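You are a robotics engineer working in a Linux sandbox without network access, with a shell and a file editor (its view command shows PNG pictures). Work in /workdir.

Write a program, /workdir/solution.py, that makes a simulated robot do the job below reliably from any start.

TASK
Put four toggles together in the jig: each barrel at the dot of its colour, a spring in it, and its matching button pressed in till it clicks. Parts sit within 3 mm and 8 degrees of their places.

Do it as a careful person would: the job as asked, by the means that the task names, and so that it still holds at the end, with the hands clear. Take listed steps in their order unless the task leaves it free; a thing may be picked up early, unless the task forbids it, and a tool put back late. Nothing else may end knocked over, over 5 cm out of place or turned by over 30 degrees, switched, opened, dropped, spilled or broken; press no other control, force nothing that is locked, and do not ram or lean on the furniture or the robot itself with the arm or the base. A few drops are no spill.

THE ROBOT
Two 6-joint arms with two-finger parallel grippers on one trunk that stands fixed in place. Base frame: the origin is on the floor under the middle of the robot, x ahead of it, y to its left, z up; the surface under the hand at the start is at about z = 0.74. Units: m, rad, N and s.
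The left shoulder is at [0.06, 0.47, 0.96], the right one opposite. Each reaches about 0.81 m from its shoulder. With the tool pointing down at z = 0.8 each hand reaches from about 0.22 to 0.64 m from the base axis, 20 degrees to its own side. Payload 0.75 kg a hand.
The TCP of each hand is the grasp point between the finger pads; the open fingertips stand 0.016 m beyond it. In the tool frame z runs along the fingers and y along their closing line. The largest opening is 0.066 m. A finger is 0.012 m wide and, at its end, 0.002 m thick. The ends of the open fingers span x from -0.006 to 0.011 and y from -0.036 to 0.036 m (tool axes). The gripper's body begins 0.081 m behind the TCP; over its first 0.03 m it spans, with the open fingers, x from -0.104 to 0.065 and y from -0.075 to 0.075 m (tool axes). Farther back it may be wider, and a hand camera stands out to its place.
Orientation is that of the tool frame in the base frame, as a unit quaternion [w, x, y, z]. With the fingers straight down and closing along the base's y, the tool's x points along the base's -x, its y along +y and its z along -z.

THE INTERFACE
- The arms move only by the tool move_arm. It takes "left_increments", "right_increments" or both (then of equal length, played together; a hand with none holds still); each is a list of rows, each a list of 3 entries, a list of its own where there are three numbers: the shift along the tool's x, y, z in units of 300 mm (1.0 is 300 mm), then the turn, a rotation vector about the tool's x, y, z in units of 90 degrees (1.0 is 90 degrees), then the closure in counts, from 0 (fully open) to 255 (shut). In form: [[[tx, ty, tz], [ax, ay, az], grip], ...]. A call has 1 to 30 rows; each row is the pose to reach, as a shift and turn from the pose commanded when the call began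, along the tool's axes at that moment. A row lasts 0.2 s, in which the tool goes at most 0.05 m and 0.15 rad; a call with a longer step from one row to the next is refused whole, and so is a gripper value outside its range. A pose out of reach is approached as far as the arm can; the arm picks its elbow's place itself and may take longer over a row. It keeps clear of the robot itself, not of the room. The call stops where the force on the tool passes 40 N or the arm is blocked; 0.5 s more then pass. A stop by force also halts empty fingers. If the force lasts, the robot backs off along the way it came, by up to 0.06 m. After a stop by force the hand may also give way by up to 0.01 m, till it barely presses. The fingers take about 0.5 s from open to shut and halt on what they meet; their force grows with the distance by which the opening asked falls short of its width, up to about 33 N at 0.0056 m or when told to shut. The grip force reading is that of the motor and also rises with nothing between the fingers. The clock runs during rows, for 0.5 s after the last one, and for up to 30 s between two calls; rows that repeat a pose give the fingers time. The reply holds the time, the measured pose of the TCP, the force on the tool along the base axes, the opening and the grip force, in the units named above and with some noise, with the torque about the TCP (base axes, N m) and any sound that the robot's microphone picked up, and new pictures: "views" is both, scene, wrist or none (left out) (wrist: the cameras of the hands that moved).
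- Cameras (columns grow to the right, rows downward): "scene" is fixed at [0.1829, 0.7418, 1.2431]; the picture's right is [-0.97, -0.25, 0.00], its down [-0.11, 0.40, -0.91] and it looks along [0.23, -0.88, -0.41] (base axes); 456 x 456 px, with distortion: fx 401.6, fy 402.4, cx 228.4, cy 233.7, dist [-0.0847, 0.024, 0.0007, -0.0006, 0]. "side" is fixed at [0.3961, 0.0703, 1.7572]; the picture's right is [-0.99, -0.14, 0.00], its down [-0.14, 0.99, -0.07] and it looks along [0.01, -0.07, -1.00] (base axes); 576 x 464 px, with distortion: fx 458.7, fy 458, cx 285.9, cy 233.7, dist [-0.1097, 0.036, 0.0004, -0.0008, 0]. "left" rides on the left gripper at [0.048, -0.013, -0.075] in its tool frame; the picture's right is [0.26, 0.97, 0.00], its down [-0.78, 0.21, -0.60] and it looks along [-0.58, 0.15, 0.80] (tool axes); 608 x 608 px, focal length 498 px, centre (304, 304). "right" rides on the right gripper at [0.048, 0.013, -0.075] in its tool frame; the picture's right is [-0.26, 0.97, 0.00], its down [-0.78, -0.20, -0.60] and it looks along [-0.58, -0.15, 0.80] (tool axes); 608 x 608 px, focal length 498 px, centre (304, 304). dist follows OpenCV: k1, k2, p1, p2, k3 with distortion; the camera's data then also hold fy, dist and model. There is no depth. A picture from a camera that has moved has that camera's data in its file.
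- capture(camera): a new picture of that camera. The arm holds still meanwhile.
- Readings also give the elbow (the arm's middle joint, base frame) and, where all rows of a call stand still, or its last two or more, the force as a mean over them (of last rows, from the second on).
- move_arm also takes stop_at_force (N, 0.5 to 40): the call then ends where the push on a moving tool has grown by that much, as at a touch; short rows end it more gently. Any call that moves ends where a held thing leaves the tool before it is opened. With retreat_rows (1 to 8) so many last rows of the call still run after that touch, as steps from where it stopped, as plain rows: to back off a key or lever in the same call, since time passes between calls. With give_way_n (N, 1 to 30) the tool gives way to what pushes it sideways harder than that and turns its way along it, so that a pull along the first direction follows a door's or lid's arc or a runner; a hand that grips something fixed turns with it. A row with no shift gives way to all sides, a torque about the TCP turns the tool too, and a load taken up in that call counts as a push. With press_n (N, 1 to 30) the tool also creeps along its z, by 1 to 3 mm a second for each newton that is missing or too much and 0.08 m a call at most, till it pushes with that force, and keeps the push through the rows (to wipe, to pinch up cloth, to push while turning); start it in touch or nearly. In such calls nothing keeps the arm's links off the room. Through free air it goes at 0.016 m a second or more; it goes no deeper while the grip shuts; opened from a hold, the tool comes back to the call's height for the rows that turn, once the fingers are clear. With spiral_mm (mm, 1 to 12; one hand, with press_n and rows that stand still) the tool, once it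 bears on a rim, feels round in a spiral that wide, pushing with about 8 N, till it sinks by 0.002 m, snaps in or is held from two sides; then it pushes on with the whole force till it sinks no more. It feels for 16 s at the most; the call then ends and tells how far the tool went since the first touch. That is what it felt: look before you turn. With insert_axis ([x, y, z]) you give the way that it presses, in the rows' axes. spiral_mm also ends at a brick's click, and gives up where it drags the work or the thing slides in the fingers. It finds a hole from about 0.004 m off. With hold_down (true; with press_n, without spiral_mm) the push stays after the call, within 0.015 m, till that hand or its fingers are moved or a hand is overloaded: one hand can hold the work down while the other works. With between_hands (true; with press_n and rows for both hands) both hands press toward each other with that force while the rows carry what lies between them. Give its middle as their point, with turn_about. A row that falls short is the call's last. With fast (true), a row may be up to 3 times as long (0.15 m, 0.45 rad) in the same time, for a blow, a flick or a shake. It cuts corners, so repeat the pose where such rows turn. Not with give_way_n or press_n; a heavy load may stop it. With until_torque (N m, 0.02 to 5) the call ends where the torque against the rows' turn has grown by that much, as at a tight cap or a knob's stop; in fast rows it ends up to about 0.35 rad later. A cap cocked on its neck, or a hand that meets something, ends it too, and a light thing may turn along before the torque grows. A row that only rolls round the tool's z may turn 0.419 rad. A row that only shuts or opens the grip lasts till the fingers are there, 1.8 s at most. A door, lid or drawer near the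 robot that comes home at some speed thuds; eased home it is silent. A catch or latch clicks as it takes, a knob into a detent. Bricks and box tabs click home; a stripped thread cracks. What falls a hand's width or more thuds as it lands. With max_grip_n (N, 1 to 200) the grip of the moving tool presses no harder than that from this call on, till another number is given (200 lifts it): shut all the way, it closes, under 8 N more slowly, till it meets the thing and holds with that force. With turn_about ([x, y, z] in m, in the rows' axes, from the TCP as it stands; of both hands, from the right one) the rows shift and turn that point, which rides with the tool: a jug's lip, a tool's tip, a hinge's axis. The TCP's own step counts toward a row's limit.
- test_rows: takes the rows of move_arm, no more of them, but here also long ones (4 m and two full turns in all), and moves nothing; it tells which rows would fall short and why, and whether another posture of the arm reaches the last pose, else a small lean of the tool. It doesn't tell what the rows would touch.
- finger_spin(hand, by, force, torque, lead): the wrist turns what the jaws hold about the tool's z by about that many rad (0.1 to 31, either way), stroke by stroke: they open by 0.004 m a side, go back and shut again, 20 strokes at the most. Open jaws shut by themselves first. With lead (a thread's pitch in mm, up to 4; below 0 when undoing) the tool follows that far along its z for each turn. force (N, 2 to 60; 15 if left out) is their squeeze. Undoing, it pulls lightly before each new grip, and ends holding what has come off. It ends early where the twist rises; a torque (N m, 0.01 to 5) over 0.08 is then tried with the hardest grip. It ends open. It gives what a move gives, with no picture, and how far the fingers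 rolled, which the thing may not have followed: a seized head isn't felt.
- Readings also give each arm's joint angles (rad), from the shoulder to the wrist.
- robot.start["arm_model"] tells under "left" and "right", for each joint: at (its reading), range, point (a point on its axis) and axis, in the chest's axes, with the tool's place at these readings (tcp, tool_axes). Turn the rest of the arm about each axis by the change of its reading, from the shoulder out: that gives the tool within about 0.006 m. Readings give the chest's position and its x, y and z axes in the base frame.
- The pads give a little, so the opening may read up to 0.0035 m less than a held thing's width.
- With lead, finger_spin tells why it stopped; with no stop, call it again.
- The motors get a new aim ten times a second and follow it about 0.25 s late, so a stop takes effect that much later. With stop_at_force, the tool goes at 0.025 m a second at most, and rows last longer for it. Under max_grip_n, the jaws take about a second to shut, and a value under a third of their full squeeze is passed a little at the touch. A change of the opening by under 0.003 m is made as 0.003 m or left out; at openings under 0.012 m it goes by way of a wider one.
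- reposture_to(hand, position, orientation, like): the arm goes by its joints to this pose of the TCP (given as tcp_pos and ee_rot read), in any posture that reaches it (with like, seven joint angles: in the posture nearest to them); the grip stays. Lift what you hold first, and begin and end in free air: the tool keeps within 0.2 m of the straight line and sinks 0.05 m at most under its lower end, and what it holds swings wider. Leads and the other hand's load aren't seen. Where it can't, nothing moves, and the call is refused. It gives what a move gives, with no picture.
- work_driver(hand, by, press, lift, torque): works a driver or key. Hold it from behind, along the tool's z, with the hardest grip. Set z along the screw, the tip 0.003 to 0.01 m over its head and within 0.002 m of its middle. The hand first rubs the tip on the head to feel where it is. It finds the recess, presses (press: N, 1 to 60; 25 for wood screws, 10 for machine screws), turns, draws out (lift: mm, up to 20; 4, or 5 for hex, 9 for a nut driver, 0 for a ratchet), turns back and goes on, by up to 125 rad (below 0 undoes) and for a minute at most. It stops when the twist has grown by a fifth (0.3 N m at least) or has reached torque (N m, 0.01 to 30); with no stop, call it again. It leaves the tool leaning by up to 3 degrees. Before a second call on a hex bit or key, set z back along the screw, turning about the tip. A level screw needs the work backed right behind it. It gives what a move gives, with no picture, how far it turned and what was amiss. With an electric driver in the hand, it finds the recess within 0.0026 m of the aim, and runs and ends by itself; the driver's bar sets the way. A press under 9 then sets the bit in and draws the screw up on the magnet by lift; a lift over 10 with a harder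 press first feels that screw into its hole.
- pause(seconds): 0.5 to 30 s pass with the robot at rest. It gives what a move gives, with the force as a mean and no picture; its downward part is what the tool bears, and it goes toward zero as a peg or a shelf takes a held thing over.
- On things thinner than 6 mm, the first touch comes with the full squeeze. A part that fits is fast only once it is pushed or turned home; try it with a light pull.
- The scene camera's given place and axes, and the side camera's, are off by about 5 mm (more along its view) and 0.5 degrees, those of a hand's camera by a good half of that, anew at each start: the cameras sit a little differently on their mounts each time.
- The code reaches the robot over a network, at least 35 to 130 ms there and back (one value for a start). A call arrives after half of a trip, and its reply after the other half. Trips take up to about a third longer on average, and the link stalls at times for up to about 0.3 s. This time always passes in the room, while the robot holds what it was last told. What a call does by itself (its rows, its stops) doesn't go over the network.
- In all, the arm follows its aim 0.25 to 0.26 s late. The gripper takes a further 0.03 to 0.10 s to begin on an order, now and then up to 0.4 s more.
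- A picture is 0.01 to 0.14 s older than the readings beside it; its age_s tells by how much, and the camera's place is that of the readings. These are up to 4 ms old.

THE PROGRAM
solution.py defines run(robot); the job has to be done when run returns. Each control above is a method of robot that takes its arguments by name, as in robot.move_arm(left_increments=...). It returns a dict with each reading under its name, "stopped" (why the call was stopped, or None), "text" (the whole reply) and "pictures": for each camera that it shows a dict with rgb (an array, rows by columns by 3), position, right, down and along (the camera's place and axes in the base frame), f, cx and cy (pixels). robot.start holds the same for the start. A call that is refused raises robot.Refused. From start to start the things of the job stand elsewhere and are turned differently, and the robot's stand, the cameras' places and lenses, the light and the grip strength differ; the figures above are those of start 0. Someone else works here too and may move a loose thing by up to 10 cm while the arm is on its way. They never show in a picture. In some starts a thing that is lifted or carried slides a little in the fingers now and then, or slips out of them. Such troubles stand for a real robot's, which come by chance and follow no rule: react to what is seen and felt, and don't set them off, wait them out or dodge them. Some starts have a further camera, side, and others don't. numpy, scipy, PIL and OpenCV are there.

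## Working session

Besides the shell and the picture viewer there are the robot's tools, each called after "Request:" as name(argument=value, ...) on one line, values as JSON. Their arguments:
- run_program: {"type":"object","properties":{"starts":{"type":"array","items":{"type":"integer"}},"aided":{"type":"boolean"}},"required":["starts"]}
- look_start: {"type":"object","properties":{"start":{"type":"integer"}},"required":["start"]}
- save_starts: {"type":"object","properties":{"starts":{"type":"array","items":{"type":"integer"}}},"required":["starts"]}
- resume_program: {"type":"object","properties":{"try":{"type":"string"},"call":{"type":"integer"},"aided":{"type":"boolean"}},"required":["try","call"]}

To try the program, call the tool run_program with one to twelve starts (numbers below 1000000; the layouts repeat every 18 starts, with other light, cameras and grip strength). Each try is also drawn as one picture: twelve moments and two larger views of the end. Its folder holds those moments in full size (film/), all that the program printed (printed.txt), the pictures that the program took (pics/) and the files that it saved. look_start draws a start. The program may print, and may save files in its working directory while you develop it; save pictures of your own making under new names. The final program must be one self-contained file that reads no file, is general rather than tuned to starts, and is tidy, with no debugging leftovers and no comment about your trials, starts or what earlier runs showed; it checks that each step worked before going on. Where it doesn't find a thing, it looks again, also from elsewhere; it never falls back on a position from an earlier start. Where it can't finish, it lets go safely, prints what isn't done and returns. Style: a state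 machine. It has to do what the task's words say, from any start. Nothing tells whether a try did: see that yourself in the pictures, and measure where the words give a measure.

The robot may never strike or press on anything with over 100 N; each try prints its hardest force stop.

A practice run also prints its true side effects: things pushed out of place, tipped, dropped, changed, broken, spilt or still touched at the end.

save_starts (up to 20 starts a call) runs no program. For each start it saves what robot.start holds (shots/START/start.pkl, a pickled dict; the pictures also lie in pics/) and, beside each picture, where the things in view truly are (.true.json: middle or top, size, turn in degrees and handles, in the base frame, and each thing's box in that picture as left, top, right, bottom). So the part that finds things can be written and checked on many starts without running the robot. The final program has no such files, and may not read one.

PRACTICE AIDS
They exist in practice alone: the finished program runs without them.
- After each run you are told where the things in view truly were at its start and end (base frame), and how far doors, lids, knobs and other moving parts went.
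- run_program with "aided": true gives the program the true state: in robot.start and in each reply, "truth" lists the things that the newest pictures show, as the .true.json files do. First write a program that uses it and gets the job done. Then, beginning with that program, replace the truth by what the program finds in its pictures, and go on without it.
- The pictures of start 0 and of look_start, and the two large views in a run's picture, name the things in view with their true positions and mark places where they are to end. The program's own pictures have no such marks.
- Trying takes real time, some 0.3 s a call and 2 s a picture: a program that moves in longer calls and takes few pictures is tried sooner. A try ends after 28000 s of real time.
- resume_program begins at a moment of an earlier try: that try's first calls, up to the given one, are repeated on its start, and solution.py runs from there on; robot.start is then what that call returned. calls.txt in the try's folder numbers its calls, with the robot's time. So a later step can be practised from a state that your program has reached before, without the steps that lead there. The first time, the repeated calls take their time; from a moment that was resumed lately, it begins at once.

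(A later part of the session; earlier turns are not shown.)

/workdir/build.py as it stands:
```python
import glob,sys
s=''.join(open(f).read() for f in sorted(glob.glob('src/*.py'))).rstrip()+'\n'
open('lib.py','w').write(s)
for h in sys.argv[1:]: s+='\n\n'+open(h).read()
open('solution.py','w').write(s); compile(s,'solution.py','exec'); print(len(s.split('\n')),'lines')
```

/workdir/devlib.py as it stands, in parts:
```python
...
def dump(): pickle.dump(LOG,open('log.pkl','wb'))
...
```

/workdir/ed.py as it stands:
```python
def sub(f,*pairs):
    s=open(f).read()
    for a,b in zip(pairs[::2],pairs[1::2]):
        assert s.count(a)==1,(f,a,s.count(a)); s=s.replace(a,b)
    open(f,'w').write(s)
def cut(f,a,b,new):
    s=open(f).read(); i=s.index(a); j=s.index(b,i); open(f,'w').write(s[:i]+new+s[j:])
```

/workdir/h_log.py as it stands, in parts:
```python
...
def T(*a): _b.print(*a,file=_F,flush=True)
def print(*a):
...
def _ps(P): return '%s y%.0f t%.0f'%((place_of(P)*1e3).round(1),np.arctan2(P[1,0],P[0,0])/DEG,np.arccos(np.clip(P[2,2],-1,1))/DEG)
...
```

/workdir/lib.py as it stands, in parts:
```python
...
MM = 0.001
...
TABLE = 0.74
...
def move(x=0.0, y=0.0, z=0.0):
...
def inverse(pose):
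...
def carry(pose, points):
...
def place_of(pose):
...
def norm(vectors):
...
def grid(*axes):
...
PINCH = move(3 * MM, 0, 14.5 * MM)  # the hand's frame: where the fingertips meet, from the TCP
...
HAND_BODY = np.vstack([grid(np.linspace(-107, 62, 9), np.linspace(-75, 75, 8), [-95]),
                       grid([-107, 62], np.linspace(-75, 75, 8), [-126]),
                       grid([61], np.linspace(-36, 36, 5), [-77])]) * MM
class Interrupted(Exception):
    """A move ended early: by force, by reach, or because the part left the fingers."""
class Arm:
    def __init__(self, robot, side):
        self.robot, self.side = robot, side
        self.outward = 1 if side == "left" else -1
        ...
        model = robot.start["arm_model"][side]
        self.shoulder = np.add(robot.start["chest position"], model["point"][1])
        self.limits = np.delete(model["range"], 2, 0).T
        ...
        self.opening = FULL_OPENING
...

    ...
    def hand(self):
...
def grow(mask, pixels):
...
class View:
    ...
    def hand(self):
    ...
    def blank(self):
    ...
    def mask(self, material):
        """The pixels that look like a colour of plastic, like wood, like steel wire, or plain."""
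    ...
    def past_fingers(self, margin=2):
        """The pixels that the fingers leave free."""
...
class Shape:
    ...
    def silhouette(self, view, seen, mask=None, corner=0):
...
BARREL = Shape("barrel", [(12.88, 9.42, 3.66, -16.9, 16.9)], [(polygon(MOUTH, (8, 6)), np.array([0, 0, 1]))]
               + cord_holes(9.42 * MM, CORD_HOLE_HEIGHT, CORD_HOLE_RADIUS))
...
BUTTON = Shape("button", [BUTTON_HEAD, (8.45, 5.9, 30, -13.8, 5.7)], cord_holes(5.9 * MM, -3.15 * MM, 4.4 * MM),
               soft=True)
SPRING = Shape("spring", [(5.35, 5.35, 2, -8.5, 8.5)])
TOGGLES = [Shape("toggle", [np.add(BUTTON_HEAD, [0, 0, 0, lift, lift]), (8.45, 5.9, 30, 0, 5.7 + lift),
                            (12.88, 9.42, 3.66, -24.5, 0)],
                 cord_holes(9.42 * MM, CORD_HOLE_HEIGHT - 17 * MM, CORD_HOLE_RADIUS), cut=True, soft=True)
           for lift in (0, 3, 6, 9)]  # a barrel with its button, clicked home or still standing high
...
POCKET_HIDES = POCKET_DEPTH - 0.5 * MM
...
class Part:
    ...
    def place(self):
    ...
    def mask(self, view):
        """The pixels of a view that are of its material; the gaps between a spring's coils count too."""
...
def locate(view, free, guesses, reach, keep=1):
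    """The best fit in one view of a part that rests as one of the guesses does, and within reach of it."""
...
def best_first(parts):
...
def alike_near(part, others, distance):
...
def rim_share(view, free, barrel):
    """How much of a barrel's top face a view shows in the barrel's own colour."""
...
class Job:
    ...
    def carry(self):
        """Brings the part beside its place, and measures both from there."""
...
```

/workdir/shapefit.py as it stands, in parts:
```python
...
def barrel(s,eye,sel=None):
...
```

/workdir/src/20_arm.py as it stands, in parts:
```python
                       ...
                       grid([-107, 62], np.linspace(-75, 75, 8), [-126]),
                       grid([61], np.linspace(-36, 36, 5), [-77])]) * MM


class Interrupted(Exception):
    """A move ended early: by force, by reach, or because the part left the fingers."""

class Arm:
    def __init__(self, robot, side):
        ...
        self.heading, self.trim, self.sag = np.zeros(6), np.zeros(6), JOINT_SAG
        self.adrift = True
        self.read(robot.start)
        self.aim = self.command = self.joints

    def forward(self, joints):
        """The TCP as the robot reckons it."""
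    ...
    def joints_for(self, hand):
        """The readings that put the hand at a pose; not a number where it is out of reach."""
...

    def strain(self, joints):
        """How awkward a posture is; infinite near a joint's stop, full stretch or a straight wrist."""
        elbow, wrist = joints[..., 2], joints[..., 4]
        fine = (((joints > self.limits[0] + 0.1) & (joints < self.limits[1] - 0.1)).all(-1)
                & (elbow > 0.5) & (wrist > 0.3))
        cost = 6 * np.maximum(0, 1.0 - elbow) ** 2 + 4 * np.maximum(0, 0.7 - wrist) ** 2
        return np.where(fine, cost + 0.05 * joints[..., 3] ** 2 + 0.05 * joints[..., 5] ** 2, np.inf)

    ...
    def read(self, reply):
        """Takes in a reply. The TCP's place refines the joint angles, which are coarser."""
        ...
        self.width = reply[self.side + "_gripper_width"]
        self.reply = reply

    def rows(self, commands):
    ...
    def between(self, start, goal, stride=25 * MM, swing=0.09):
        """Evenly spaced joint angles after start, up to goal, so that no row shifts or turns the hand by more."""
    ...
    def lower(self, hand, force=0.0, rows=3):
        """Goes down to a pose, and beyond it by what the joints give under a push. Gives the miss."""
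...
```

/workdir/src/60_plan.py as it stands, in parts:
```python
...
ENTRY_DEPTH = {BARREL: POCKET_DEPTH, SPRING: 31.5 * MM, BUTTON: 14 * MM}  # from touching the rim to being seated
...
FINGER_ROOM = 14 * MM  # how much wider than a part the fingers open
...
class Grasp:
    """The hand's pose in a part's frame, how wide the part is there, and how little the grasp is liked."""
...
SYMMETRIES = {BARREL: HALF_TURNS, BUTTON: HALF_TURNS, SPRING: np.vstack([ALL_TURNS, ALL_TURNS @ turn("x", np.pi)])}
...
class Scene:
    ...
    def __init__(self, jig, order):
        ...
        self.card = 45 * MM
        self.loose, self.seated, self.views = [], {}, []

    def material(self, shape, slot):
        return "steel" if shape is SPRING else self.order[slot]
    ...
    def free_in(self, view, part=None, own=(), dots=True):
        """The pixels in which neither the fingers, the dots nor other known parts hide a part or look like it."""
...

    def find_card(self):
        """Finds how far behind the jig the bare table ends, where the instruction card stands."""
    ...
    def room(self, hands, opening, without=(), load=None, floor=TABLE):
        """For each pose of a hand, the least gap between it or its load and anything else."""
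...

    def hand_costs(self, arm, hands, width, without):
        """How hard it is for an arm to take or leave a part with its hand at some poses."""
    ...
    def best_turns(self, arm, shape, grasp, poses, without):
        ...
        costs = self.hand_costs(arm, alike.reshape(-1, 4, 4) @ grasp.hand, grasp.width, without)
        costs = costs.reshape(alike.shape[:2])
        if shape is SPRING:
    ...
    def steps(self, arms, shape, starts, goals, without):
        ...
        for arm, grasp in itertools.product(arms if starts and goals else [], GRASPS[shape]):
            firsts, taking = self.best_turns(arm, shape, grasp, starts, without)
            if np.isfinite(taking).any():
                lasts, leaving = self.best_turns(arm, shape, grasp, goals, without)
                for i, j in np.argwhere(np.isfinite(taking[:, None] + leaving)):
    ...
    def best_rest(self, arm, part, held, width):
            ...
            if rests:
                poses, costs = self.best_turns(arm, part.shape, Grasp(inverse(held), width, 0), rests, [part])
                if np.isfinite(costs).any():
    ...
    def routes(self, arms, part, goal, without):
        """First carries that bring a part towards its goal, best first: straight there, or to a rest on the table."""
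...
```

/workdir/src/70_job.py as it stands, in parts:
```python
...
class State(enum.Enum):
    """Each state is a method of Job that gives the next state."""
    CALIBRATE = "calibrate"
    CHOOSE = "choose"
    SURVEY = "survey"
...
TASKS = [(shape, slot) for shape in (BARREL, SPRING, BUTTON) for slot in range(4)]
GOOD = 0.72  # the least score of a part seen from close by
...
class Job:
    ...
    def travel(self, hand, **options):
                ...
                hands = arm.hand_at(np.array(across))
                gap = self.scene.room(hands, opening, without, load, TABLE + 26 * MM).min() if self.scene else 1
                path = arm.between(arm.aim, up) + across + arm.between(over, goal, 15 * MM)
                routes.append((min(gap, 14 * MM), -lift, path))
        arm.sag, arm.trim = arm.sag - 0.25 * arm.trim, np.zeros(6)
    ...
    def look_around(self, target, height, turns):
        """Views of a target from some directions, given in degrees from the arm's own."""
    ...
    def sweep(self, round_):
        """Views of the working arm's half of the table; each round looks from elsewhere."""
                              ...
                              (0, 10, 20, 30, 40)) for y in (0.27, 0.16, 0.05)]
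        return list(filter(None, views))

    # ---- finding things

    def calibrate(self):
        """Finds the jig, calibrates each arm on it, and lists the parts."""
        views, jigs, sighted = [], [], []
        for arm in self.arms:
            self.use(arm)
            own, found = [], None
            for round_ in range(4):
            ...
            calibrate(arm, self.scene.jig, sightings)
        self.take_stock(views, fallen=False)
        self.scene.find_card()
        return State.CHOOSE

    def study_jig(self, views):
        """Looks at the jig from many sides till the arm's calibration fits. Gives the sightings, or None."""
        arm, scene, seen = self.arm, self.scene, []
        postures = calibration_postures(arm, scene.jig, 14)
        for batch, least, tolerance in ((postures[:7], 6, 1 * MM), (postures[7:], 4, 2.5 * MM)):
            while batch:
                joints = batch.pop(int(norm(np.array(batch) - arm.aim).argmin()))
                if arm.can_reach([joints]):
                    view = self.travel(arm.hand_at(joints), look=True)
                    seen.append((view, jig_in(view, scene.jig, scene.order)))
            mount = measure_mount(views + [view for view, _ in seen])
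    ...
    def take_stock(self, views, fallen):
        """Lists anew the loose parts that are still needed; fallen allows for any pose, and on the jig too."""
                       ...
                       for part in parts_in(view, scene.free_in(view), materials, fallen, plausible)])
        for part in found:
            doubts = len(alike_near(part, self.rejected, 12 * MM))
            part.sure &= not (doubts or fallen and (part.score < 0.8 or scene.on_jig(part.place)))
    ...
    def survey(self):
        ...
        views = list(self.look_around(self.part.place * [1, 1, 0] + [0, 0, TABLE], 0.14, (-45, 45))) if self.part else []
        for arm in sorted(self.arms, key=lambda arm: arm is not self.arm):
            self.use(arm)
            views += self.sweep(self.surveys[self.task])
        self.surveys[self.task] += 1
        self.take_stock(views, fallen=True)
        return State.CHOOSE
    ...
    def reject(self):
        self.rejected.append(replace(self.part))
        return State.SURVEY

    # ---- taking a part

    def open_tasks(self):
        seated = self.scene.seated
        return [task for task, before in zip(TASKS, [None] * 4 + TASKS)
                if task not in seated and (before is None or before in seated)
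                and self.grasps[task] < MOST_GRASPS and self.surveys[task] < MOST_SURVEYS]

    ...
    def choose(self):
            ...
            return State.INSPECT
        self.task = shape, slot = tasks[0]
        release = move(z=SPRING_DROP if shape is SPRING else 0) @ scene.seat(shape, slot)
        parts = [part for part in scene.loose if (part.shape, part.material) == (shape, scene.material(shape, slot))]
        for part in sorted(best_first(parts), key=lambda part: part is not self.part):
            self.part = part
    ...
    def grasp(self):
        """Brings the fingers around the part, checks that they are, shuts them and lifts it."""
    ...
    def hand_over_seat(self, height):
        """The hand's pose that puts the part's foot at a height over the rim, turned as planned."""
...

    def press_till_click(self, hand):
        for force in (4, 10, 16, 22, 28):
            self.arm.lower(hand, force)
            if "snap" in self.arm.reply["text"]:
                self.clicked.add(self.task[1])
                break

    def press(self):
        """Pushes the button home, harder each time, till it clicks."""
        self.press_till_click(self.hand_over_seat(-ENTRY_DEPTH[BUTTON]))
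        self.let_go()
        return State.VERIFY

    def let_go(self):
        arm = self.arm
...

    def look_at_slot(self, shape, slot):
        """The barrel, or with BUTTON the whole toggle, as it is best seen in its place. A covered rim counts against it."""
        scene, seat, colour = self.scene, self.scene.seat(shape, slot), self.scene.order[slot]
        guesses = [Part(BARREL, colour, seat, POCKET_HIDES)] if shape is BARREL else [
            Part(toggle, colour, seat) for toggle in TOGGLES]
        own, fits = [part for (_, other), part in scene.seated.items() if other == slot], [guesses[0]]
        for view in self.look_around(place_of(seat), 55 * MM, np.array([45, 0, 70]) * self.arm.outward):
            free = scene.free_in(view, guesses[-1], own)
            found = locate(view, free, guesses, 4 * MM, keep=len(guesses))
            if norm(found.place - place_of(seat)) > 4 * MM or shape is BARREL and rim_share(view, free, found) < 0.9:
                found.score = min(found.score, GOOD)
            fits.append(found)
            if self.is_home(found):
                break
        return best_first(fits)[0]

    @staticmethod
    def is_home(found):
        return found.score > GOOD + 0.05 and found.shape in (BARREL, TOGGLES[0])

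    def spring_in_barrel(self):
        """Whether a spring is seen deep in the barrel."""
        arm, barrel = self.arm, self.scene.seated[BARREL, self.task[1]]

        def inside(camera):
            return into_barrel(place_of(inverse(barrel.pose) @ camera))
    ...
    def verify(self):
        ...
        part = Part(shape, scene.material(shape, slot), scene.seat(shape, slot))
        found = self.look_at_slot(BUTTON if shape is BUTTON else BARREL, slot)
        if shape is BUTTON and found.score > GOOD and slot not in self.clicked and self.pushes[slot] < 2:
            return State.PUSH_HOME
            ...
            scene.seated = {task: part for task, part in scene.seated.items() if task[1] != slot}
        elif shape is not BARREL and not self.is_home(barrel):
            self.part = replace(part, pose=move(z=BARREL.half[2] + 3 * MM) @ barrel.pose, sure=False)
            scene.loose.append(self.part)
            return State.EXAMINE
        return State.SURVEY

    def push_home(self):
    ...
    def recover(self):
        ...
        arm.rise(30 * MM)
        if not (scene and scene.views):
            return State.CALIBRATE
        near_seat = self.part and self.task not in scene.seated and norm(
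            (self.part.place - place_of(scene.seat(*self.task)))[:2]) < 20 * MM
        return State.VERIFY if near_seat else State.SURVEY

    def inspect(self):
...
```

```bash
cd /workdir && python3 build.py h_log.py; cat > t57.py <<'EOF'
from dev import *
import re
O=[]
for d in('018_start16','018_start3'):
    D=pickle.load(open(f'runs/{d}/probe.pkl','rb')); O+=D['out']; print(D['start']['chest position'],D['start']['chest axes'])
print(collections.Counter(re.sub(r'[\d.]+','#',o[3])[5:140] for o in O).most_common(12))
side=np.array([o[0]=='left' for o in O]); tcp=np.array([o[2] for o in O]); bad=np.array(['body' in o[3] for o in O]); ok=np.array(['short' not in o[3] for o in O])
use=bad|ok; tcp,bad,side=tcp[use],bad[use],side[use]; print(len(bad),bad.mean())
from scipy.optimize import minimize
def feat(p):
    # spheres along the tool axis + gripper box + camera, against a box x<X, z in (Z0,Z1)
    X,Z0,Z1=p[:3]
    def dist(P):
        d=np.stack([P[...,0]-X,np.maximum(Z0-P[...,2],P[...,2]-Z1)],-1); return norm(np.maximum(d,0))+np.minimum(d.max(-1),0)
    pts=np.array([[0,0,0],[0,0,-.05],[0,0,-.1],[0,0,-.15],[0,0,-.2]]); 
    a=(dist(carry(tcp,pts))-p[3:8]).min(1)
    b=dist(carry(tcp,grid([p[8],p[9]],[-p[10],p[10]],[p[11],p[12]]))).min(1)
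    return np.minimum(a,b)
def loss(p): return np.logaddexp(0,np.where(bad,1,-1)*feat(p)/.003).mean()+((p-p0)**2).sum()*2
p0=np.array([.15,.7,.85,.02,.03,.04,.04,.04,-.1,.065,.075,-.08,-.12])
r=minimize(loss,p0,method='Powell'); p=r.x; print(p,r.fun,((feat(p)<0)!=bad).sum())
pickle.dump((tcp,bad,side),open('body.pkl','wb'))
f=feat(p); print(np.sort(f[bad])[-20:],np.sort(f[~bad])[:20])
EOF
timeout 400 python3 t57.py
```

```text
1820 lines
[0.0, -0.0001, 0.9599] [[1.0, 0.0, 0.0], [0.0, 1.0, 0.0], [0.0, 0.0, 1.0]]
[0.0001, -0.0001, 0.96] [[1.0, -0.0002, 0.0], [0.0002, 1.0, 0.0], [0.0, 0.0, 1.0]]
[(' row is in reach', 1230), ("hand would fall short: row # (row #: the arm would meet the robot's body; short by # m and # rad; no clear posture reaches the last pos", 290), (" hand would fall short: row # (row #: the arm would meet the robot's body; short by # m and # rad; no clear posture reaches the last po", 260), ('hand would fall short: row # (row #: joint # at its end (# is at the shoulder); short by # m and # rad; another posture of the arm reac', 7), (' hand would fall short: row # (row #: joint # at its end (# is at the shoulder); short by # m and # rad; another posture of the arm rea', 6), ('hand would fall short: row # (row #: joint # at its end (# is at the shoulder); short by # m and # rad; no clear posture reaches the la', 4), (" hand would fall short: row # (row #: the arm can't take that pose from this posture; short by # m and # rad; another posture of the ar", 1), (' hand would fall short: row # (row #: joint # at its end (# is at the shoulder); short by # m and # rad; no clear posture reaches the l', 1), ("hand would fall short: row # (row #: the arm can't take that pose from this posture; short by # m and # rad; no clear posture reaches t", 1)]
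1780 0.3089887640449438
[ 0.1787  0.7     0.8323  0.0262  0.0509  0.0653  0.04    0.04   -0.1026  0.0466  0.0443 -0.0974 -0.1219] 0.14416448307813373 81
[0.0043 0.0044 0.0048 0.0051 0.0051 0.0053 0.0054 0.0056 0.0057 0.0075 0.0075 0.0079 0.0084 0.0094 0.0104 0.0106 0.011  0.0119 0.0437 0.0754] [-0.0218 -0.0211 -0.0202 -0.0198 -0.0178 -0.0152 -0.0141 -0.0134 -0.0122 -0.0111 -0.0111 -0.0107 -0.0091 -0.0083 -0.0082 -0.0078 -0.0061 -0.0058 -0.0057 -0.0055]
```

```bash
cd /workdir && cat > t58.py <<'EOF'
from dev import *
from scipy.optimize import minimize
tcp,bad,side=pickle.load(open('body.pkl','rb')); hand=tcp@PINCH
def dist(P,X,Z):
    d=np.stack([P[...,0]-X,P[...,2]-Z],-1); return norm(np.maximum(d,0))+np.minimum(d.max(-1),0)
def fit(feat,p0,name,reg=.3):
    p0=np.array(p0,float); p=p0
    for s in(.008,.004,.002):
        p=minimize(lambda p:np.logaddexp(0,np.where(bad,1,-1)*feat(p)/s).mean()+reg*((p-p0)**2).sum(),p,method='L-BFGS-B').x
    f=feat(p); print(name,(p*1e3).round(0),'wrong',((f<0)!=bad).sum(),(np.sort(f[bad])[-6:]*1e3).round(0),(np.sort(f[~bad])[:6]*1e3).round(0)); return p
B=carry(hand,HAND_BODY)
fit(lambda p:np.minimum(dist(B,p[0],p[1]).min(1)-p[2],(dist(carry(hand,[[0,0,0],[0,0,-.05],[0,0,-.2]]),p[0],p[1])-p[3:6]).min(1)),[.15,.83,.01,.04,.05,.05],'body')
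def sph(p):
    S=p[2:].reshape(-1,4); P=np.vstack([S[:,:3],S[:,:3]*[1,-1,1]]); return (dist(carry(hand,P),p[0],p[1])-np.r_[S[:,3],S[:,3]]).min(1)
fit(sph,[.15,.83, 0,.02,-.01,.03, 0,.04,-.08,.04, -.07,.01,-.11,.04, .05,.01,-.1,.04],'4')
fit(sph,[.15,.83, 0,.02,-.01,.03, 0,.04,-.07,.04, -.07,.01,-.11,.04, .05,.01,-.1,.04, 0,0,-.17,.05],'5')
fit(sph,[.15,.83, 0,.02,-.01,.03, 0,.04,-.08,.04, -.07,.01,-.11,.04],'3')
EOF
timeout 500 python3 t58.py
```

```text
body [164. 829.  -1.  12.  61.  50.] wrong 95 [13. 15. 16. 18. 45. 63.] [-22. -20. -16. -16. -16. -14.]
4 [ 142.  819.   -2.   34.  -33.   56.   -2.   39.  -95.   73. -107.    4. -140.   48.   72.    0. -104.   25.] wrong 35 [ 4.  4.  6. 15. 45. 67.] [-7. -5. -4. -4. -2. -2.]
5 [ 147.  823.   -1.   34.  -29.   49.   -2.   41.  -81.   63. -103.    3. -141.   45.   67.    0. -102.   24.    1.   23. -172.   65.] wrong 34 [ 3.  4.  4. 14. 46. 68.] [-7. -7. -6. -4. -3. -3.]
3 [ 142.  818.   -1.   34.  -32.   56.   -2.   34. -102.   79. -106.    2. -140.   50.] wrong 38 [ 8.  8. 10. 15. 45. 67.] [-8. -6. -5. -5. -4. -4.]
```

```bash
cd /workdir && python3 - <<'EOF'
from ed import *
sub('src/20_arm.py',
'''[-77])]) * MM
''','''[-77])]) * MM
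HAND_BALLS = np.vstack([grid([-1], [-34, 34], [-32], [56]), grid([-2], [-34, 34], [-102], [79]),
                        [-106, 0, -140, 50]]) * MM  # middles and radii of what the robot keeps off its trunk
TRUNK_EDGE = np.array([0.142, 0.818])  # x and z of the trunk's upper front edge
''',
'''    def strain(self, joints):
        """How awkward a posture is; infinite near a joint's stop, full stretch or a straight wrist."""
        elbow, wrist = joints[..., 2], joints[..., 4]
        fine = (((joints > self.limits[0] + 0.1) & (joints < self.limits[1] - 0.1)).all(-1)
                & (elbow > 0.5) & (wrist > 0.3))
        cost = 6 * np.maximum(0, 1.0 - elbow) ** 2 + 4 * np.maximum(0, 0.7 - wrist) ** 2
''','''    def trunk_gap(self, joints):
        beyond = carry(self.forward(joints) @ PINCH, HAND_BALLS[:, :3])[..., ::2] - TRUNK_EDGE
        return (norm(np.maximum(beyond, 0)) - HAND_BALLS[:, 3]).min(-1)

    def strain(self, joints):
        """How awkward a posture is; infinite near a joint's stop, full stretch, a straight wrist or the trunk."""
        elbow, wrist, gap = joints[..., 2], joints[..., 4], self.trunk_gap(joints)
        fine = (((joints > self.limits[0] + 0.1) & (joints < self.limits[1] - 0.1)).all(-1)
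                & (elbow > 0.5) & (wrist > 0.3) & (gap > -4 * MM))
        cost = (6 * np.maximum(0, 1.0 - elbow) ** 2 + 4 * np.maximum(0, 0.7 - wrist) ** 2
                + 3 * np.maximum(0, 1 - gap / (20 * MM)) ** 2)
''',
'''        self.adrift = True
        self.read(robot.start)''','''        self.adrift, self.heard_click = True, False
        self.read(robot.start)''',
'''        self.reply = reply
''','''        self.heard_click |= "snap" in reply["text"]
        self.reply = reply
''')
cut('src/60_plan.py','    def hand_costs(','        costs = costs.reshape(','''    def hand_costs(self, arm, hands, aside, width, without):
        """How hard it is for an arm to take or leave a part with its hand at some poses, coming from aside."""
        costs = np.where(hands[:, 2, 2] < -0.55, arm.strain(arm.joints_for(hands)), np.inf)
        fine = np.isfinite(costs)
        if fine.any():
            hands, opening = hands[fine], width + FINGER_ROOM
            gap = np.minimum(self.room(hands, opening, without), self.room(aside(arm, hands), opening, without) - 4 * MM)
            costs[fine] += (np.where(gap > 0.5 * MM, np.maximum(0, 1 - gap / (7 * MM)) * 2, np.inf)
                            + 0.1 * arm.strain(arm.joints_for(move(z=30 * MM) @ hands))
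                            + 0.3 * arm.strain(arm.joints_for(aside(arm, hands))))
        return costs

    def best_turns(self, arm, shape, grasp, poses, aside, without):
        """For each pose of a part, the one of its like poses that is easiest with a grasp, and what that costs."""
        alike = np.array(poses)[:, None] @ SYMMETRIES[shape]
        costs = self.hand_costs(arm, alike.reshape(-1, 4, 4) @ grasp.hand, aside, grasp.width, without)
''')
sub('src/60_plan.py','grasp, starts, without)','grasp, starts, standoff, without)','grasp, goals, without)','grasp, goals, lookout, without)',
'''                poses, costs = self.best_turns(arm, part.shape, Grasp(inverse(held), width, 0), rests, [part])''',
'''                poses, costs = self.best_turns(arm, part.shape, Grasp(inverse(held), width, 0), rests, lookout, [part])''',
'''        self.loose, self.seated, self.views = [], {}, []
''','''        self.loose, self.seated, self.views = [], {}, []
        self.first_views, self.first_parts = [], []  # from when all parts had been found, and none touched
''',
'''    def find_card(self):''','''    def is_stranger(self, part):
        """Whether a sighting is of something that was there from the first, and then was none of the parts."""
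        shares = []
        for view in self.first_views if not alike_near(part, self.first_parts, 20 * MM) else []:
            frame, own = inverse(view.camera), view.blank()
            for other in self.first_parts:
                other.shape.silhouette(view, frame @ other.pose, own)
            whole = part.shown.silhouette(view, frame @ part.pose)
            shown = whole & view.past_fingers() & (1 - grow(own, 3))
            if shown.sum() > max(0.7 * whole.sum(), 50):
                shares.append((shown & grow(part.mask(view), 2)).sum() / shown.sum())
        return bool(shares) and np.median(shares) > 0.5

    def find_card(self):''')
sub('src/70_job.py',
'''                gap = self.scene.room(hands, opening, without, load, TABLE + 26 * MM).min() if self.scene else 1
                path = arm.between(arm.aim, up) + across + arm.between(over, goal, 15 * MM)
                routes.append((min(gap, 14 * MM), -lift, path))''',
'''                gap = self.scene.room(hands, opening, without, load, TABLE + 26 * MM).min() if self.scene else 1
                path = arm.between(arm.aim, up) + across + arm.between(over, goal, 15 * MM)
                routes.append((min(gap, arm.trunk_gap(np.array(across)).min() + 4 * MM, 14 * MM), -lift, path))''',
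'''        self.take_stock(views, fallen=False)
        self.scene.find_card()
        return State.CHOOSE
''','''        self.take_stock(views, fallen=False)
        self.scene.find_card()
        return State.FIND_ALL

    def find_all(self):
        """Looks on, from elsewhere, while parts are missing; and notes how things stood before any was touched."""
        scene = self.scene
        for round_ in range(1, 4):
            if len(scene.loose) < len(TASKS) or min(part.score for part in scene.loose) < GOOD:
                self.take_stock(scene.views + self.sweep_all(round_), fallen=False)
        if len(scene.loose) == len(TASKS):
            scene.first_views, scene.first_parts = scene.views, [replace(part) for part in scene.loose]
        return State.CHOOSE
''',
'''    CHOOSE = "choose"''','''    FIND_ALL = "find_all"
    CHOOSE = "choose"''',
'''        return list(filter(None, views))

''','''        return list(filter(None, views))

    def sweep_all(self, round_):
        views = []
        for arm in sorted(self.arms, key=lambda arm: arm is not self.arm):
            self.use(arm)
            views += self.sweep(round_)
        return views

''',
'''        for arm in sorted(self.arms, key=lambda arm: arm is not self.arm):
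            self.use(arm)
            views += self.sweep(self.surveys[self.task])
        self.surveys[self.task] += 1
        self.take_stock(views, fallen=True)''','''        self.surveys[self.task] += 1
        self.take_stock(views + self.sweep_all(self.surveys[self.task] - 1), fallen=True)''',
'''        for part in found:
            doubts''','''        found = [part for part in found if part.upright and part.score > 0.95 or not scene.is_stranger(part)]
        for part in found:
            doubts''',
'''        self.rejected.append(replace(self.part))
        return State.SURVEY
''','''        self.rejected.append(replace(self.part))
        return self.look_again()

    def look_again(self):
        """A part that is lost near its place may well be in it."""
        seated, shape = self.scene.seated, self.task[0]
        has_seat = self.task not in seated and (shape is BARREL or (BARREL, self.task[1]) in seated)
        near = has_seat and self.part and norm((self.part.place - place_of(self.scene.seat(*self.task)))[:2]) < 20 * MM
        return State.VERIFY if near else State.SURVEY
''',
'''        if not (scene and scene.views):
            return State.CALIBRATE
        near_seat = self.part and self.task not in scene.seated and norm(
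            (self.part.place - place_of(scene.seat(*self.task)))[:2]) < 20 * MM
        return State.VERIFY if near_seat else State.SURVEY
''','''        if not (scene and scene.views):
            return State.CALIBRATE
        return self.look_again() if self.task else State.FIND_ALL
''')
cut('src/70_job.py','    def press_till_click(','    def let_go(','''    def press_till_click(self, hand):
        for force in (4, 10, 16, 22, 28):
            if not self.arm.heard_click:
                self.arm.lower(hand, force)

    def press(self):
        """Pushes the button home, harder each time, till it clicks."""
        self.press_till_click(self.hand_over_seat(-ENTRY_DEPTH[BUTTON]))
        self.let_go()
        return State.VERIFY

''')
cut('src/70_job.py','    def look_at_slot(','    def spring_in_barrel(','''    def look_at_slot(self, shape, slot):
        """The barrel, or with BUTTON the whole toggle, as it is best seen in its place.

        A barrel's covered rim counts against it. A button that was not heard to click may still stand high.
        """
        scene, seat, colour = self.scene, self.scene.seat(shape, slot), self.scene.order[slot]
        guesses = [Part(BARREL, colour, seat, POCKET_HIDES)] if shape is BARREL else [
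            Part(toggle, colour, seat) for toggle in TOGGLES[:1 if slot in self.clicked else None]]
        own, fits = [part for (_, other), part in scene.seated.items() if other == slot], [guesses[0]]
        for view in self.look_around(place_of(seat), 55 * MM, np.array([45, 0, 70]) * self.arm.outward):
            free = scene.free_in(view, guesses[-1], own)
            found = max((locate(view, free, [guess], 4 * MM) for guess in guesses),
                        key=lambda fit: fit.score - 0.02 * norm(fit.place - place_of(seat)) / MM)
            if norm(found.place - place_of(seat)) > 4 * MM or shape is BARREL and rim_share(view, free, found) < 0.9:
                found.score = min(found.score, GOOD)
            if self.is_home(found):
                return found
            fits.append(found)
        return best_first(fits)[0]

    @staticmethod
    def is_home(found):
        return found.shape is BARREL and found.score > GOOD + 0.05 or found.shape is TOGGLES[0] and found.score > GOOD

''')
sub('src/70_job.py',
'''        found = self.look_at_slot(BUTTON if shape is BUTTON else BARREL, slot)
''','''        if shape is BUTTON and self.arm.heard_click:
            self.clicked.add(slot)
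        found = self.look_at_slot(BUTTON if shape is BUTTON else BARREL, slot)
''',
'''        elif shape is not BARREL and not self.is_home(barrel):
            self.part = replace(part, pose=move(z=BARREL.half[2] + 3 * MM) @ barrel.pose, sure=False)
            scene.loose.append(self.part)
            return State.EXAMINE
''','''        elif shape is not BARREL and not self.is_home(barrel):
            self.part = replace(part, pose=move(z=BARREL.half[2] + 3 * MM) @ barrel.pose, sure=False)
            if not alike_near(self.part, self.rejected, 12 * MM):
                scene.loose.append(self.part)
                return State.EXAMINE
''',
'''        self.task = shape, slot = tasks[0]
''','''        self.task = shape, slot = tasks[0]
        for arm in self.arms:
            arm.heard_click = False
''')
EOF
python3 build.py h_log.py; grep -c "snap" runs/01[5-7]*/trace.txt | tr '\n' ' '; grep -h heard runs/01[1-7]*/trace.txt | sort | uniq -c; grep -h -A1 -B1 heard runs/01[5-7]*/trace.txt | grep -o 'lower F[0-9]*' | sort | uniq -c
```

```text
1869 lines
runs/015_start1/trace.txt:4 runs/015_start10/trace.txt:2 runs/015_start15/trace.txt:4 runs/015_start3/trace.txt:4 runs/015_start6/trace.txt:4 runs/015_start9/trace.txt:4 runs/016_start10/trace.txt:4 runs/016_start11/trace.txt:4 runs/016_start12/trace.txt:4 runs/016_start13/trace.txt:4 runs/016_start14/trace.txt:4 runs/016_start7/trace.txt:4 runs/017_start16/trace.txt:4 runs/017_start17/trace.txt:1 runs/017_start909/trace.txt:4 runs/017_start914/trace.txt:4 runs/017_start917/trace.txt:4 runs/017_start919/trace.txt:4      87     ['heard: snap']
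     59 lower F10
     67 lower F4
```

```bash
cd /workdir && cat > h_drop.py <<'EOF'
_LIMIT=2600; _SURVEYS=11
_rng=[None]; _plan={}; _follow2=Arm.follow; _SALT=0
_KINDS=(BARREL,SPRING,BUTTON)
def _f2(self,path,**kw):
    j=_J[0]
    if _rng[0] is None:
        _rng[0]=np.random.default_rng(int(abs(self.robot.start['left_tcp_pos'][0])*1e4)+_SALT)
        for s in _KINDS: _plan[s,int(_rng[0].integers(4))]=int(_rng[0].integers(3,34))
    if j and j.held is not None and j.task in _plan and TAG[0].split(':')[-1] in('grasp','carry','insert','set_down'):
        n=_plan[j.task]
        if n>=len(path): _plan[j.task]-=len(path)
        else:
            del _plan[j.task]
            if n: _follow2(self,path[:n],rest=0)
            _follow2(self,[self.aim],opening=self.width+.012,rest=1); _follow2(self,[self.aim],opening=0,rest=3)
            T('DROP',TAG[0],_ps(self.hand@j.held)); _EV.append('DROP '+TAG[0])
            self.aim=self.command=self.joints; self.adrift=True
            raise Interrupted('left')
    return _follow2(self,path,**kw)
Arm.follow=_f2
EOF
python3 build.py h_log.py h_drop.py
```

```text
1891 lines
```

Request:
run_program(starts=[16,17,0,3,7,12], aided=true)

```text
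start 16: the program ran to its end; ended at 1668 s after 698 calls; force stops 0; side effects: none; picture: runs/019_start16/film.png
truly, at the start (base frame, m): red toggle barrel middle [0.283, 0.127, 0.757], turned 9.0 degrees; toggle spring middle [0.323, 0.066, 0.753], turned -96.0 degrees; yellow toggle barrel middle [0.227, 0.161, 0.757], turned -27.0 degrees; toggle spring middle [0.319, 0.031, 0.753], turned -96.0 degrees; green toggle barrel middle [0.332, 0.171, 0.757], turned -69.0 degrees; toggle spring middle [0.315, -0.005, 0.753], turned -96.0 degrees; blue toggle barrel middle [0.337, 0.124, 0.757], turned -71.0 degrees; toggle spring middle [0.311, -0.041, 0.753], turned -96.0 degrees; red toggle button middle [0.238, -0.2, 0.759], turned -76.0 degrees; yellow toggle button middle [0.273, -0.142, 0.759], turned -76.0 degrees; green toggle button middle [0.226, -0.153, 0.759], turned -76.0 degrees; blue toggle button middle [0.285, -0.188, 0.759], turned -76.0 degrees; spring holder middle [0.317, 0.013, 0.744], turned -96.0 degrees; white cord reel middle [0.368, 0.37, 0.761], turned -90.0 degrees; button holder middle [0.256, -0.171, 0.745], turned -76.0 degrees; orange cord reel middle [0.429, 0.37, 0.761], turned -90.0 degrees
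truly, at the end (base frame, m): red toggle barrel middle [0.439, 0.067, 0.765], turned 90.0 degrees; yellow toggle barrel middle [0.438, 0.016, 0.765], turned 89.0 degrees; toggle spring middle [0.438, -0.037, 0.759], turned -79.0 degrees; green toggle barrel middle [0.437, -0.036, 0.765], turned 90.0 degrees; toggle spring middle [0.336, -0.143, 0.746], turned 24.0 degrees; blue toggle barrel middle [0.438, -0.087, 0.765], turned -89.0 degrees; toggle spring middle [0.438, 0.068, 0.759], turned -135.0 degrees; red toggle button middle [0.439, 0.067, 0.782], turned 90.0 degrees; yellow toggle button middle [0.438, 0.016, 0.782], turned -92.0 degrees; green toggle button middle [0.437, -0.036, 0.782], turned -91.0 degrees; blue toggle button middle [0.285, -0.186, 0.759], turned -75.0 degrees; sample case middle [0.33, -0.51, 0.75], turned -90.0 degrees; white cord reel middle [0.368, 0.37, 0.761], turned -90.0 degrees; orange cord reel middle [0.429, 0.37, 0.761], turned -90.0 degrees; reel holder middle [0.46, 0.45, 0.762], turned 0.0 degrees; folded green shorts middle [0.446, 0.613, 0.763], turned -89.0 degrees
real 1220 cpu 342 MB 428 step 'carry' ended early: left | ba0:recover | ba0:survey | ba0:examine | DROP sp3:carry | The step 'carry' ended early: left | sp3:recover | sp3:survey | sp3:examine | sp3:survey | sp3:examine | sp3:survey | sp3:examine | sp3:survey | sp3:examine | sp3:survey | sp3:examine | sp3:survey | sp3:examine | sp3:survey | sp3:examine | sp3:survey | DROP bu0:grasp | The step 'grasp' ended early: left | bu0:recover | bu0:survey | bu0:set_down | he spring of the blue toggle, the button of the blue toggle.

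start 17: the program ran to its end; ended at 1008 s after 501 calls; force stops 0; side effects: none; picture: runs/019_start17/film.png
truly, at the start (base frame, m): red toggle barrel middle [0.518, 0.089, 0.757], turned -2.0 degrees; toggle spring middle [0.315, -0.091, 0.753], turned -102.0 degrees; yellow toggle barrel middle [0.308, 0.079, 0.757], turned -81.0 degrees; toggle spring middle [0.308, -0.127, 0.753], turned -102.0 degrees; green toggle barrel middle [0.384, -0.007, 0.757], turned -111.0 degrees; toggle spring middle [0.3, -0.162, 0.753], turned -102.0 degrees; blue toggle barrel middle [0.339, 0.015, 0.757], turned -129.0 degrees; toggle spring middle [0.293, -0.197, 0.753], turned -102.0 degrees; red toggle button middle [0.395, -0.3, 0.759], turned -109.0 degrees; yellow toggle button middle [0.456, -0.271, 0.759], turned -109.0 degrees; green toggle button middle [0.411, -0.255, 0.759], turned -109.0 degrees; blue toggle button middle [0.44, -0.316, 0.759], turned -109.0 degrees; button holder middle [0.425, -0.285, 0.745], turned -109.0 degrees; strap buckle middle [0.31, -0.382, 0.746], turned -82.0 degrees; oval cord lock middle [0.45, -0.382, 0.746], turned -160.0 degrees; spring holder middle [0.304, -0.144, 0.744], turned -102.0 degrees
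truly, at the end (base frame, m): red toggle barrel middle [0.488, -0.032, 0.765], turned -90.0 degrees; yellow toggle barrel middle [0.489, -0.084, 0.765], turned -89.0 degrees; toggle spring middle [0.489, -0.085, 0.759], turned -102.0 degrees; green toggle barrel middle [0.488, -0.136, 0.765], turned -90.0 degrees; toggle spring middle [0.488, -0.136, 0.759], turned -13.0 degrees; blue toggle barrel middle [0.489, -0.189, 0.765], turned -90.0 degrees; toggle spring middle [0.488, -0.033, 0.759], turned -135.0 degrees; red toggle button middle [0.488, -0.032, 0.782], turned -88.0 degrees; yellow toggle button middle [0.489, -0.084, 0.782], turned -90.0 degrees; green toggle button middle [0.488, -0.136, 0.782], turned -90.0 degrees; blue toggle button middle [0.489, -0.189, 0.782], turned -89.0 degrees; half-round ring middle [0.38, -0.438, 0.745], turned -105.0 degrees; strap buckle middle [0.31, -0.382, 0.746], turned -82.0 degrees; sample case middle [0.38, -0.61, 0.75], turned -90.0 degrees; folded green shorts middle [0.496, 0.513, 0.763], turned -89.0 degrees; folded green shorts middle [0.483, 0.503, 0.747], turned -91.0 degrees
real 662 cpu 111 MB 360 ba3:survey | DROP ba3:carry | The step 'carry' ended early: left | ba3:recover | ba3:survey | DROP sp3:insert | The step 'insert' ended early: left | sp3:recover | DROP bu0:insert | The step 'insert' ended early: left | bu0:recover | bu0:survey | bu0:examine | All four toggles are put together.

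start 0: the program ran to its end; ended at 958 s after 476 calls; force stops 0; side effects: none; picture: runs/019_start0/film.png
truly, at the start (base frame, m): red toggle barrel middle [0.504, 0.196, 0.757], turned -98.0 degrees; toggle spring middle [0.394, 0.058, 0.753], turned -102.0 degrees; yellow toggle barrel middle [0.399, 0.172, 0.757], turned -70.0 degrees; toggle spring middle [0.387, 0.023, 0.753], turned -102.0 degrees; green toggle barrel middle [0.318, 0.016, 0.757], turned -69.0 degrees; toggle spring middle [0.379, -0.012, 0.753], turned -102.0 degrees; blue toggle barrel middle [0.308, -0.032, 0.757], turned 36.0 degrees; toggle spring middle [0.371, -0.047, 0.753], turned -102.0 degrees; red toggle button middle [0.394, -0.189, 0.759], turned -116.0 degrees; yellow toggle button middle [0.458, -0.167, 0.759], turned -116.0 degrees; green toggle button middle [0.415, -0.146, 0.759], turned -116.0 degrees; blue toggle button middle [0.437, -0.21, 0.759], turned -116.0 degrees; spring holder middle [0.383, 0.005, 0.744], turned -102.0 degrees; button holder middle [0.426, -0.178, 0.745], turned -116.0 degrees; strap buckle middle [0.36, -0.282, 0.746], turned -82.0 degrees; oval cord lock middle [0.5, -0.282, 0.746], turned -160.0 degrees
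truly, at the end (base frame, m): red toggle barrel middle [0.538, 0.068, 0.765], turned -90.0 degrees; yellow toggle barrel middle [0.539, 0.016, 0.765], turned -91.0 degrees; green toggle barrel middle [0.539, -0.035, 0.765], turned -90.0 degrees; toggle spring middle [0.538, -0.036, 0.759], turned -130.0 degrees; blue toggle barrel middle [0.538, -0.088, 0.765], turned -90.0 degrees; red toggle button middle [0.538, 0.068, 0.782], turned 91.0 degrees; yellow toggle button middle [0.539, 0.016, 0.782], turned -93.0 degrees; green toggle button middle [0.539, -0.035, 0.782], turned -89.0 degrees; blue toggle button middle [0.538, -0.088, 0.782], turned -90.0 degrees; sample case middle [0.43, -0.51, 0.75], turned -90.0 degrees; white cord reel middle [0.468, 0.37, 0.761], turned -90.0 degrees; half-round ring middle [0.43, -0.338, 0.745], turned -105.0 degrees; strap buckle middle [0.36, -0.282, 0.746], turned -82.0 degrees; orange cord reel middle [0.529, 0.37, 0.761], turned -90.0 degrees; folded green shorts middle [0.547, 0.613, 0.763], turned -89.0 degrees; reel holder middle [0.56, 0.45, 0.762], turned 0.0 degrees
real 594 cpu 77 MB 334 DROP ba2:insert | The step 'insert' ended early: left | ba2:recover | DROP sp3:insert | The step 'insert' ended early: left | sp3:recover | bu0:set_down | bu1:set_down | DROP bu1:set_down | The step 'set_down' ended early: left | bu1:recover | bu1:survey | bu1:examine | bu1:set_down | All four toggles are put together.

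start 3: the program ran to its end; ended at 1579 s after 629 calls; force stops 0; side effects: none; picture: runs/019_start3/film.png
truly, at the start (base frame, m): red toggle barrel middle [0.515, 0.113, 0.757], turned 89.0 degrees; toggle spring middle [0.244, 0.091, 0.753], turned -87.0 degrees; yellow toggle barrel middle [0.319, 0.242, 0.757], turned 79.0 degrees; toggle spring middle [0.246, 0.055, 0.753], turned -87.0 degrees; green toggle barrel middle [0.376, 0.217, 0.757], turned -100.0 degrees; toggle spring middle [0.247, 0.019, 0.753], turned -87.0 degrees; blue toggle barrel middle [0.254, 0.183, 0.757], turned -179.0 degrees; toggle spring middle [0.249, -0.017, 0.753], turned -87.0 degrees; red toggle button middle [0.302, -0.141, 0.759], turned -82.0 degrees; yellow toggle button middle [0.343, -0.087, 0.759], turned -82.0 degrees; green toggle button middle [0.295, -0.093, 0.759], turned -82.0 degrees; blue toggle button middle [0.349, -0.134, 0.759], turned -82.0 degrees; button holder middle [0.322, -0.114, 0.745], turned -82.0 degrees; oval cord lock middle [0.4, -0.232, 0.746], turned -160.0 degrees; orange cord reel middle [0.429, 0.42, 0.761], turned -90.0 degrees; half-round ring middle [0.33, -0.288, 0.745], turned -105.0 degrees
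truly, at the end (base frame, m): red toggle barrel middle [0.438, 0.118, 0.765], turned 87.0 degrees; yellow toggle barrel middle [0.438, 0.066, 0.765], turned 92.0 degrees; toggle spring middle [0.438, 0.014, 0.759], turned -145.0 degrees; green toggle barrel middle [0.438, 0.015, 0.765], turned -90.0 degrees; toggle spring middle [0.547, 0.018, 0.746], turned -89.0 degrees; blue toggle barrel middle [0.438, -0.038, 0.765], turned -89.0 degrees; red toggle button middle [0.438, 0.118, 0.782], turned -93.0 degrees; yellow toggle button middle [0.438, 0.066, 0.782], turned -88.0 degrees; green toggle button middle [0.294, -0.091, 0.759], turned -82.0 degrees; blue toggle button middle [0.348, -0.133, 0.759], turned -83.0 degrees; button holder middle [0.322, -0.113, 0.745], turned -83.0 degrees; spring holder middle [0.245, 0.037, 0.744], turned -88.0 degrees; strap buckle middle [0.26, -0.232, 0.746], turned -82.0 degrees; oval cord lock middle [0.4, -0.232, 0.746], turned -160.0 degrees; half-round ring middle [0.33, -0.288, 0.745], turned -105.0 degrees; white cord reel middle [0.368, 0.42, 0.761], turned -90.0 degrees
real 1098 cpu 293 MB 437 insert | The step 'insert' ended early: left | ba2:recover | ba2:survey | ba2:examine | DROP sp2:insert | The step 'insert' ended early: left | sp2:recover | sp2:survey | sp2:examine | sp2:survey | sp3:examine | sp3:survey | sp3:examine | sp3:survey | sp3:examine | sp3:survey | sp3:examine | sp3:survey | sp3:examine | sp3:survey | sp3:examine | sp3:survey | sp3:examine | sp3:survey | sp3:examine | sp3:survey | DROP bu2:grasp | The step 'grasp' ended early: left | bu2:recover | bu2:survey | LIMIT

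start 7: the program ran to its end; ended at 1419 s after 604 calls; force stops 0; side effects: none; picture: runs/019_start7/film.png
truly, at the start (base frame, m): red toggle barrel middle [0.384, -0.049, 0.757], turned 94.0 degrees; toggle spring middle [0.4, -0.112, 0.753], turned -96.0 degrees; yellow toggle barrel middle [0.416, 0.031, 0.757], turned -56.0 degrees; toggle spring middle [0.397, -0.148, 0.753], turned -96.0 degrees; green toggle barrel middle [0.462, 0.01, 0.757], turned -100.0 degrees; toggle spring middle [0.393, -0.184, 0.753], turned -96.0 degrees; blue toggle barrel middle [0.319, -0.093, 0.757], turned 58.0 degrees; toggle spring middle [0.389, -0.219, 0.753], turned -96.0 degrees; red toggle button middle [0.369, -0.337, 0.759], turned -89.0 degrees; yellow toggle button middle [0.415, -0.288, 0.759], turned -89.0 degrees; green toggle button middle [0.368, -0.289, 0.759], turned -89.0 degrees; blue toggle button middle [0.417, -0.336, 0.759], turned -89.0 degrees; button holder middle [0.392, -0.313, 0.745], turned -89.0 degrees; strap buckle middle [0.36, -0.432, 0.746], turned -82.0 degrees; oval cord lock middle [0.5, -0.432, 0.746], turned -160.0 degrees; half-round ring middle [0.43, -0.488, 0.745], turned -105.0 degrees
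truly, at the end (base frame, m): red toggle barrel middle [0.537, -0.081, 0.765], turned 90.0 degrees; yellow toggle barrel middle [0.538, -0.134, 0.765], turned -90.0 degrees; green toggle barrel middle [0.538, -0.186, 0.765], turned -90.0 degrees; toggle spring middle [0.429, -0.177, 0.746], turned -96.0 degrees; blue toggle barrel middle [0.538, -0.238, 0.765], turned -90.0 degrees; red toggle button middle [0.537, -0.081, 0.782], turned -91.0 degrees; yellow toggle button middle [0.538, -0.134, 0.782], turned -90.0 degrees; green toggle button middle [0.538, -0.186, 0.782], turned -90.0 degrees; blue toggle button middle [0.417, -0.336, 0.759], turned -89.0 degrees; strap buckle middle [0.36, -0.432, 0.746], turned -82.0 degrees; half-round ring middle [0.43, -0.488, 0.745], turned -105.0 degrees; oval cord lock middle [0.5, -0.432, 0.746], turned -160.0 degrees; sample case middle [0.43, -0.66, 0.75], turned -90.0 degrees; button holder middle [0.392, -0.313, 0.745], turned -89.0 degrees; folded green shorts middle [0.546, 0.463, 0.763], turned -89.0 degrees; folded green shorts middle [0.533, 0.453, 0.747], turned -91.0 degrees
real 1006 cpu 269 MB 448 :insert | The step 'insert' ended early: left | ba0:recover | DROP sp1:carry | The step 'carry' ended early: left | sp1:recover | sp1:survey | sp3:examine | sp3:survey | sp3:examine | sp3:survey | sp3:examine | sp3:survey | sp3:examine | sp3:survey | sp3:survey | sp3:examine | sp3:survey | sp3:examine | sp3:survey | sp3:examine | sp3:survey | DROP bu1:carry | The step 'carry' ended early: left | bu1:recover | bu1:survey | bu1:examine | he spring of the blue toggle, the button of the blue toggle.

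start 12: the program ran to its end; ended at 977 s after 503 calls; force stops 0; side effects: none; picture: runs/019_start12/film.png
truly, at the start (base frame, m): red toggle barrel middle [0.415, 0.071, 0.757], turned 75.0 degrees; toggle spring middle [0.289, -0.035, 0.753], turned -85.0 degrees; yellow toggle barrel middle [0.314, 0.048, 0.757], turned -84.0 degrees; toggle spring middle [0.293, -0.071, 0.753], turned -85.0 degrees; green toggle barrel middle [0.402, -0.002, 0.757], turned -98.0 degrees; toggle spring middle [0.296, -0.107, 0.753], turned -85.0 degrees; blue toggle barrel middle [0.26, 0.086, 0.757], turned 48.0 degrees; toggle spring middle [0.3, -0.143, 0.753], turned -85.0 degrees; red toggle button middle [0.345, -0.287, 0.759], turned -82.0 degrees; yellow toggle button middle [0.386, -0.233, 0.759], turned -82.0 degrees; green toggle button middle [0.338, -0.239, 0.759], turned -82.0 degrees; blue toggle button middle [0.392, -0.28, 0.759], turned -82.0 degrees; spring holder middle [0.294, -0.089, 0.744], turned -85.0 degrees; button holder middle [0.365, -0.26, 0.745], turned -82.0 degrees; white cord reel middle [0.418, 0.27, 0.761], turned -90.0 degrees; orange cord reel middle [0.479, 0.27, 0.761], turned -90.0 degrees
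truly, at the end (base frame, m): red toggle barrel middle [0.487, -0.032, 0.765], turned 90.0 degrees; toggle spring middle [0.489, -0.135, 0.759], turned -39.0 degrees; yellow toggle barrel middle [0.489, -0.083, 0.765], turned -90.0 degrees; toggle spring middle [0.489, -0.083, 0.759], turned -42.0 degrees; green toggle barrel middle [0.488, -0.136, 0.765], turned -90.0 degrees; toggle spring middle [0.489, -0.188, 0.759], turned -45.0 degrees; blue toggle barrel middle [0.489, -0.188, 0.765], turned -90.0 degrees; toggle spring middle [0.487, -0.032, 0.759], turned 15.0 degrees; red toggle button middle [0.487, -0.032, 0.782], turned 91.0 degrees; yellow toggle button middle [0.489, -0.083, 0.782], turned -90.0 degrees; green toggle button middle [0.488, -0.136, 0.782], turned -90.0 degrees; blue toggle button middle [0.489, -0.188, 0.782], turned -90.0 degrees; half-round ring middle [0.38, -0.438, 0.745], turned -105.0 degrees; sample case middle [0.38, -0.61, 0.75], turned -90.0 degrees; strap buckle middle [0.31, -0.382, 0.746], turned -82.0 degrees; folded green shorts middle [0.497, 0.513, 0.763], turned -89.0 degrees
real 625 cpu 101 MB 336 DROP ba0:carry | The step 'carry' ended early: left | ba0:recover | ba0:survey | ba0:examine | ba0:set_down | ba0:set_down | DROP sp2:insert | The step 'insert' ended early: left | sp2:recover | DROP bu3:carry | The step 'carry' ended early: left | bu3:recover | bu3:survey | All four toggles are put together.
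```

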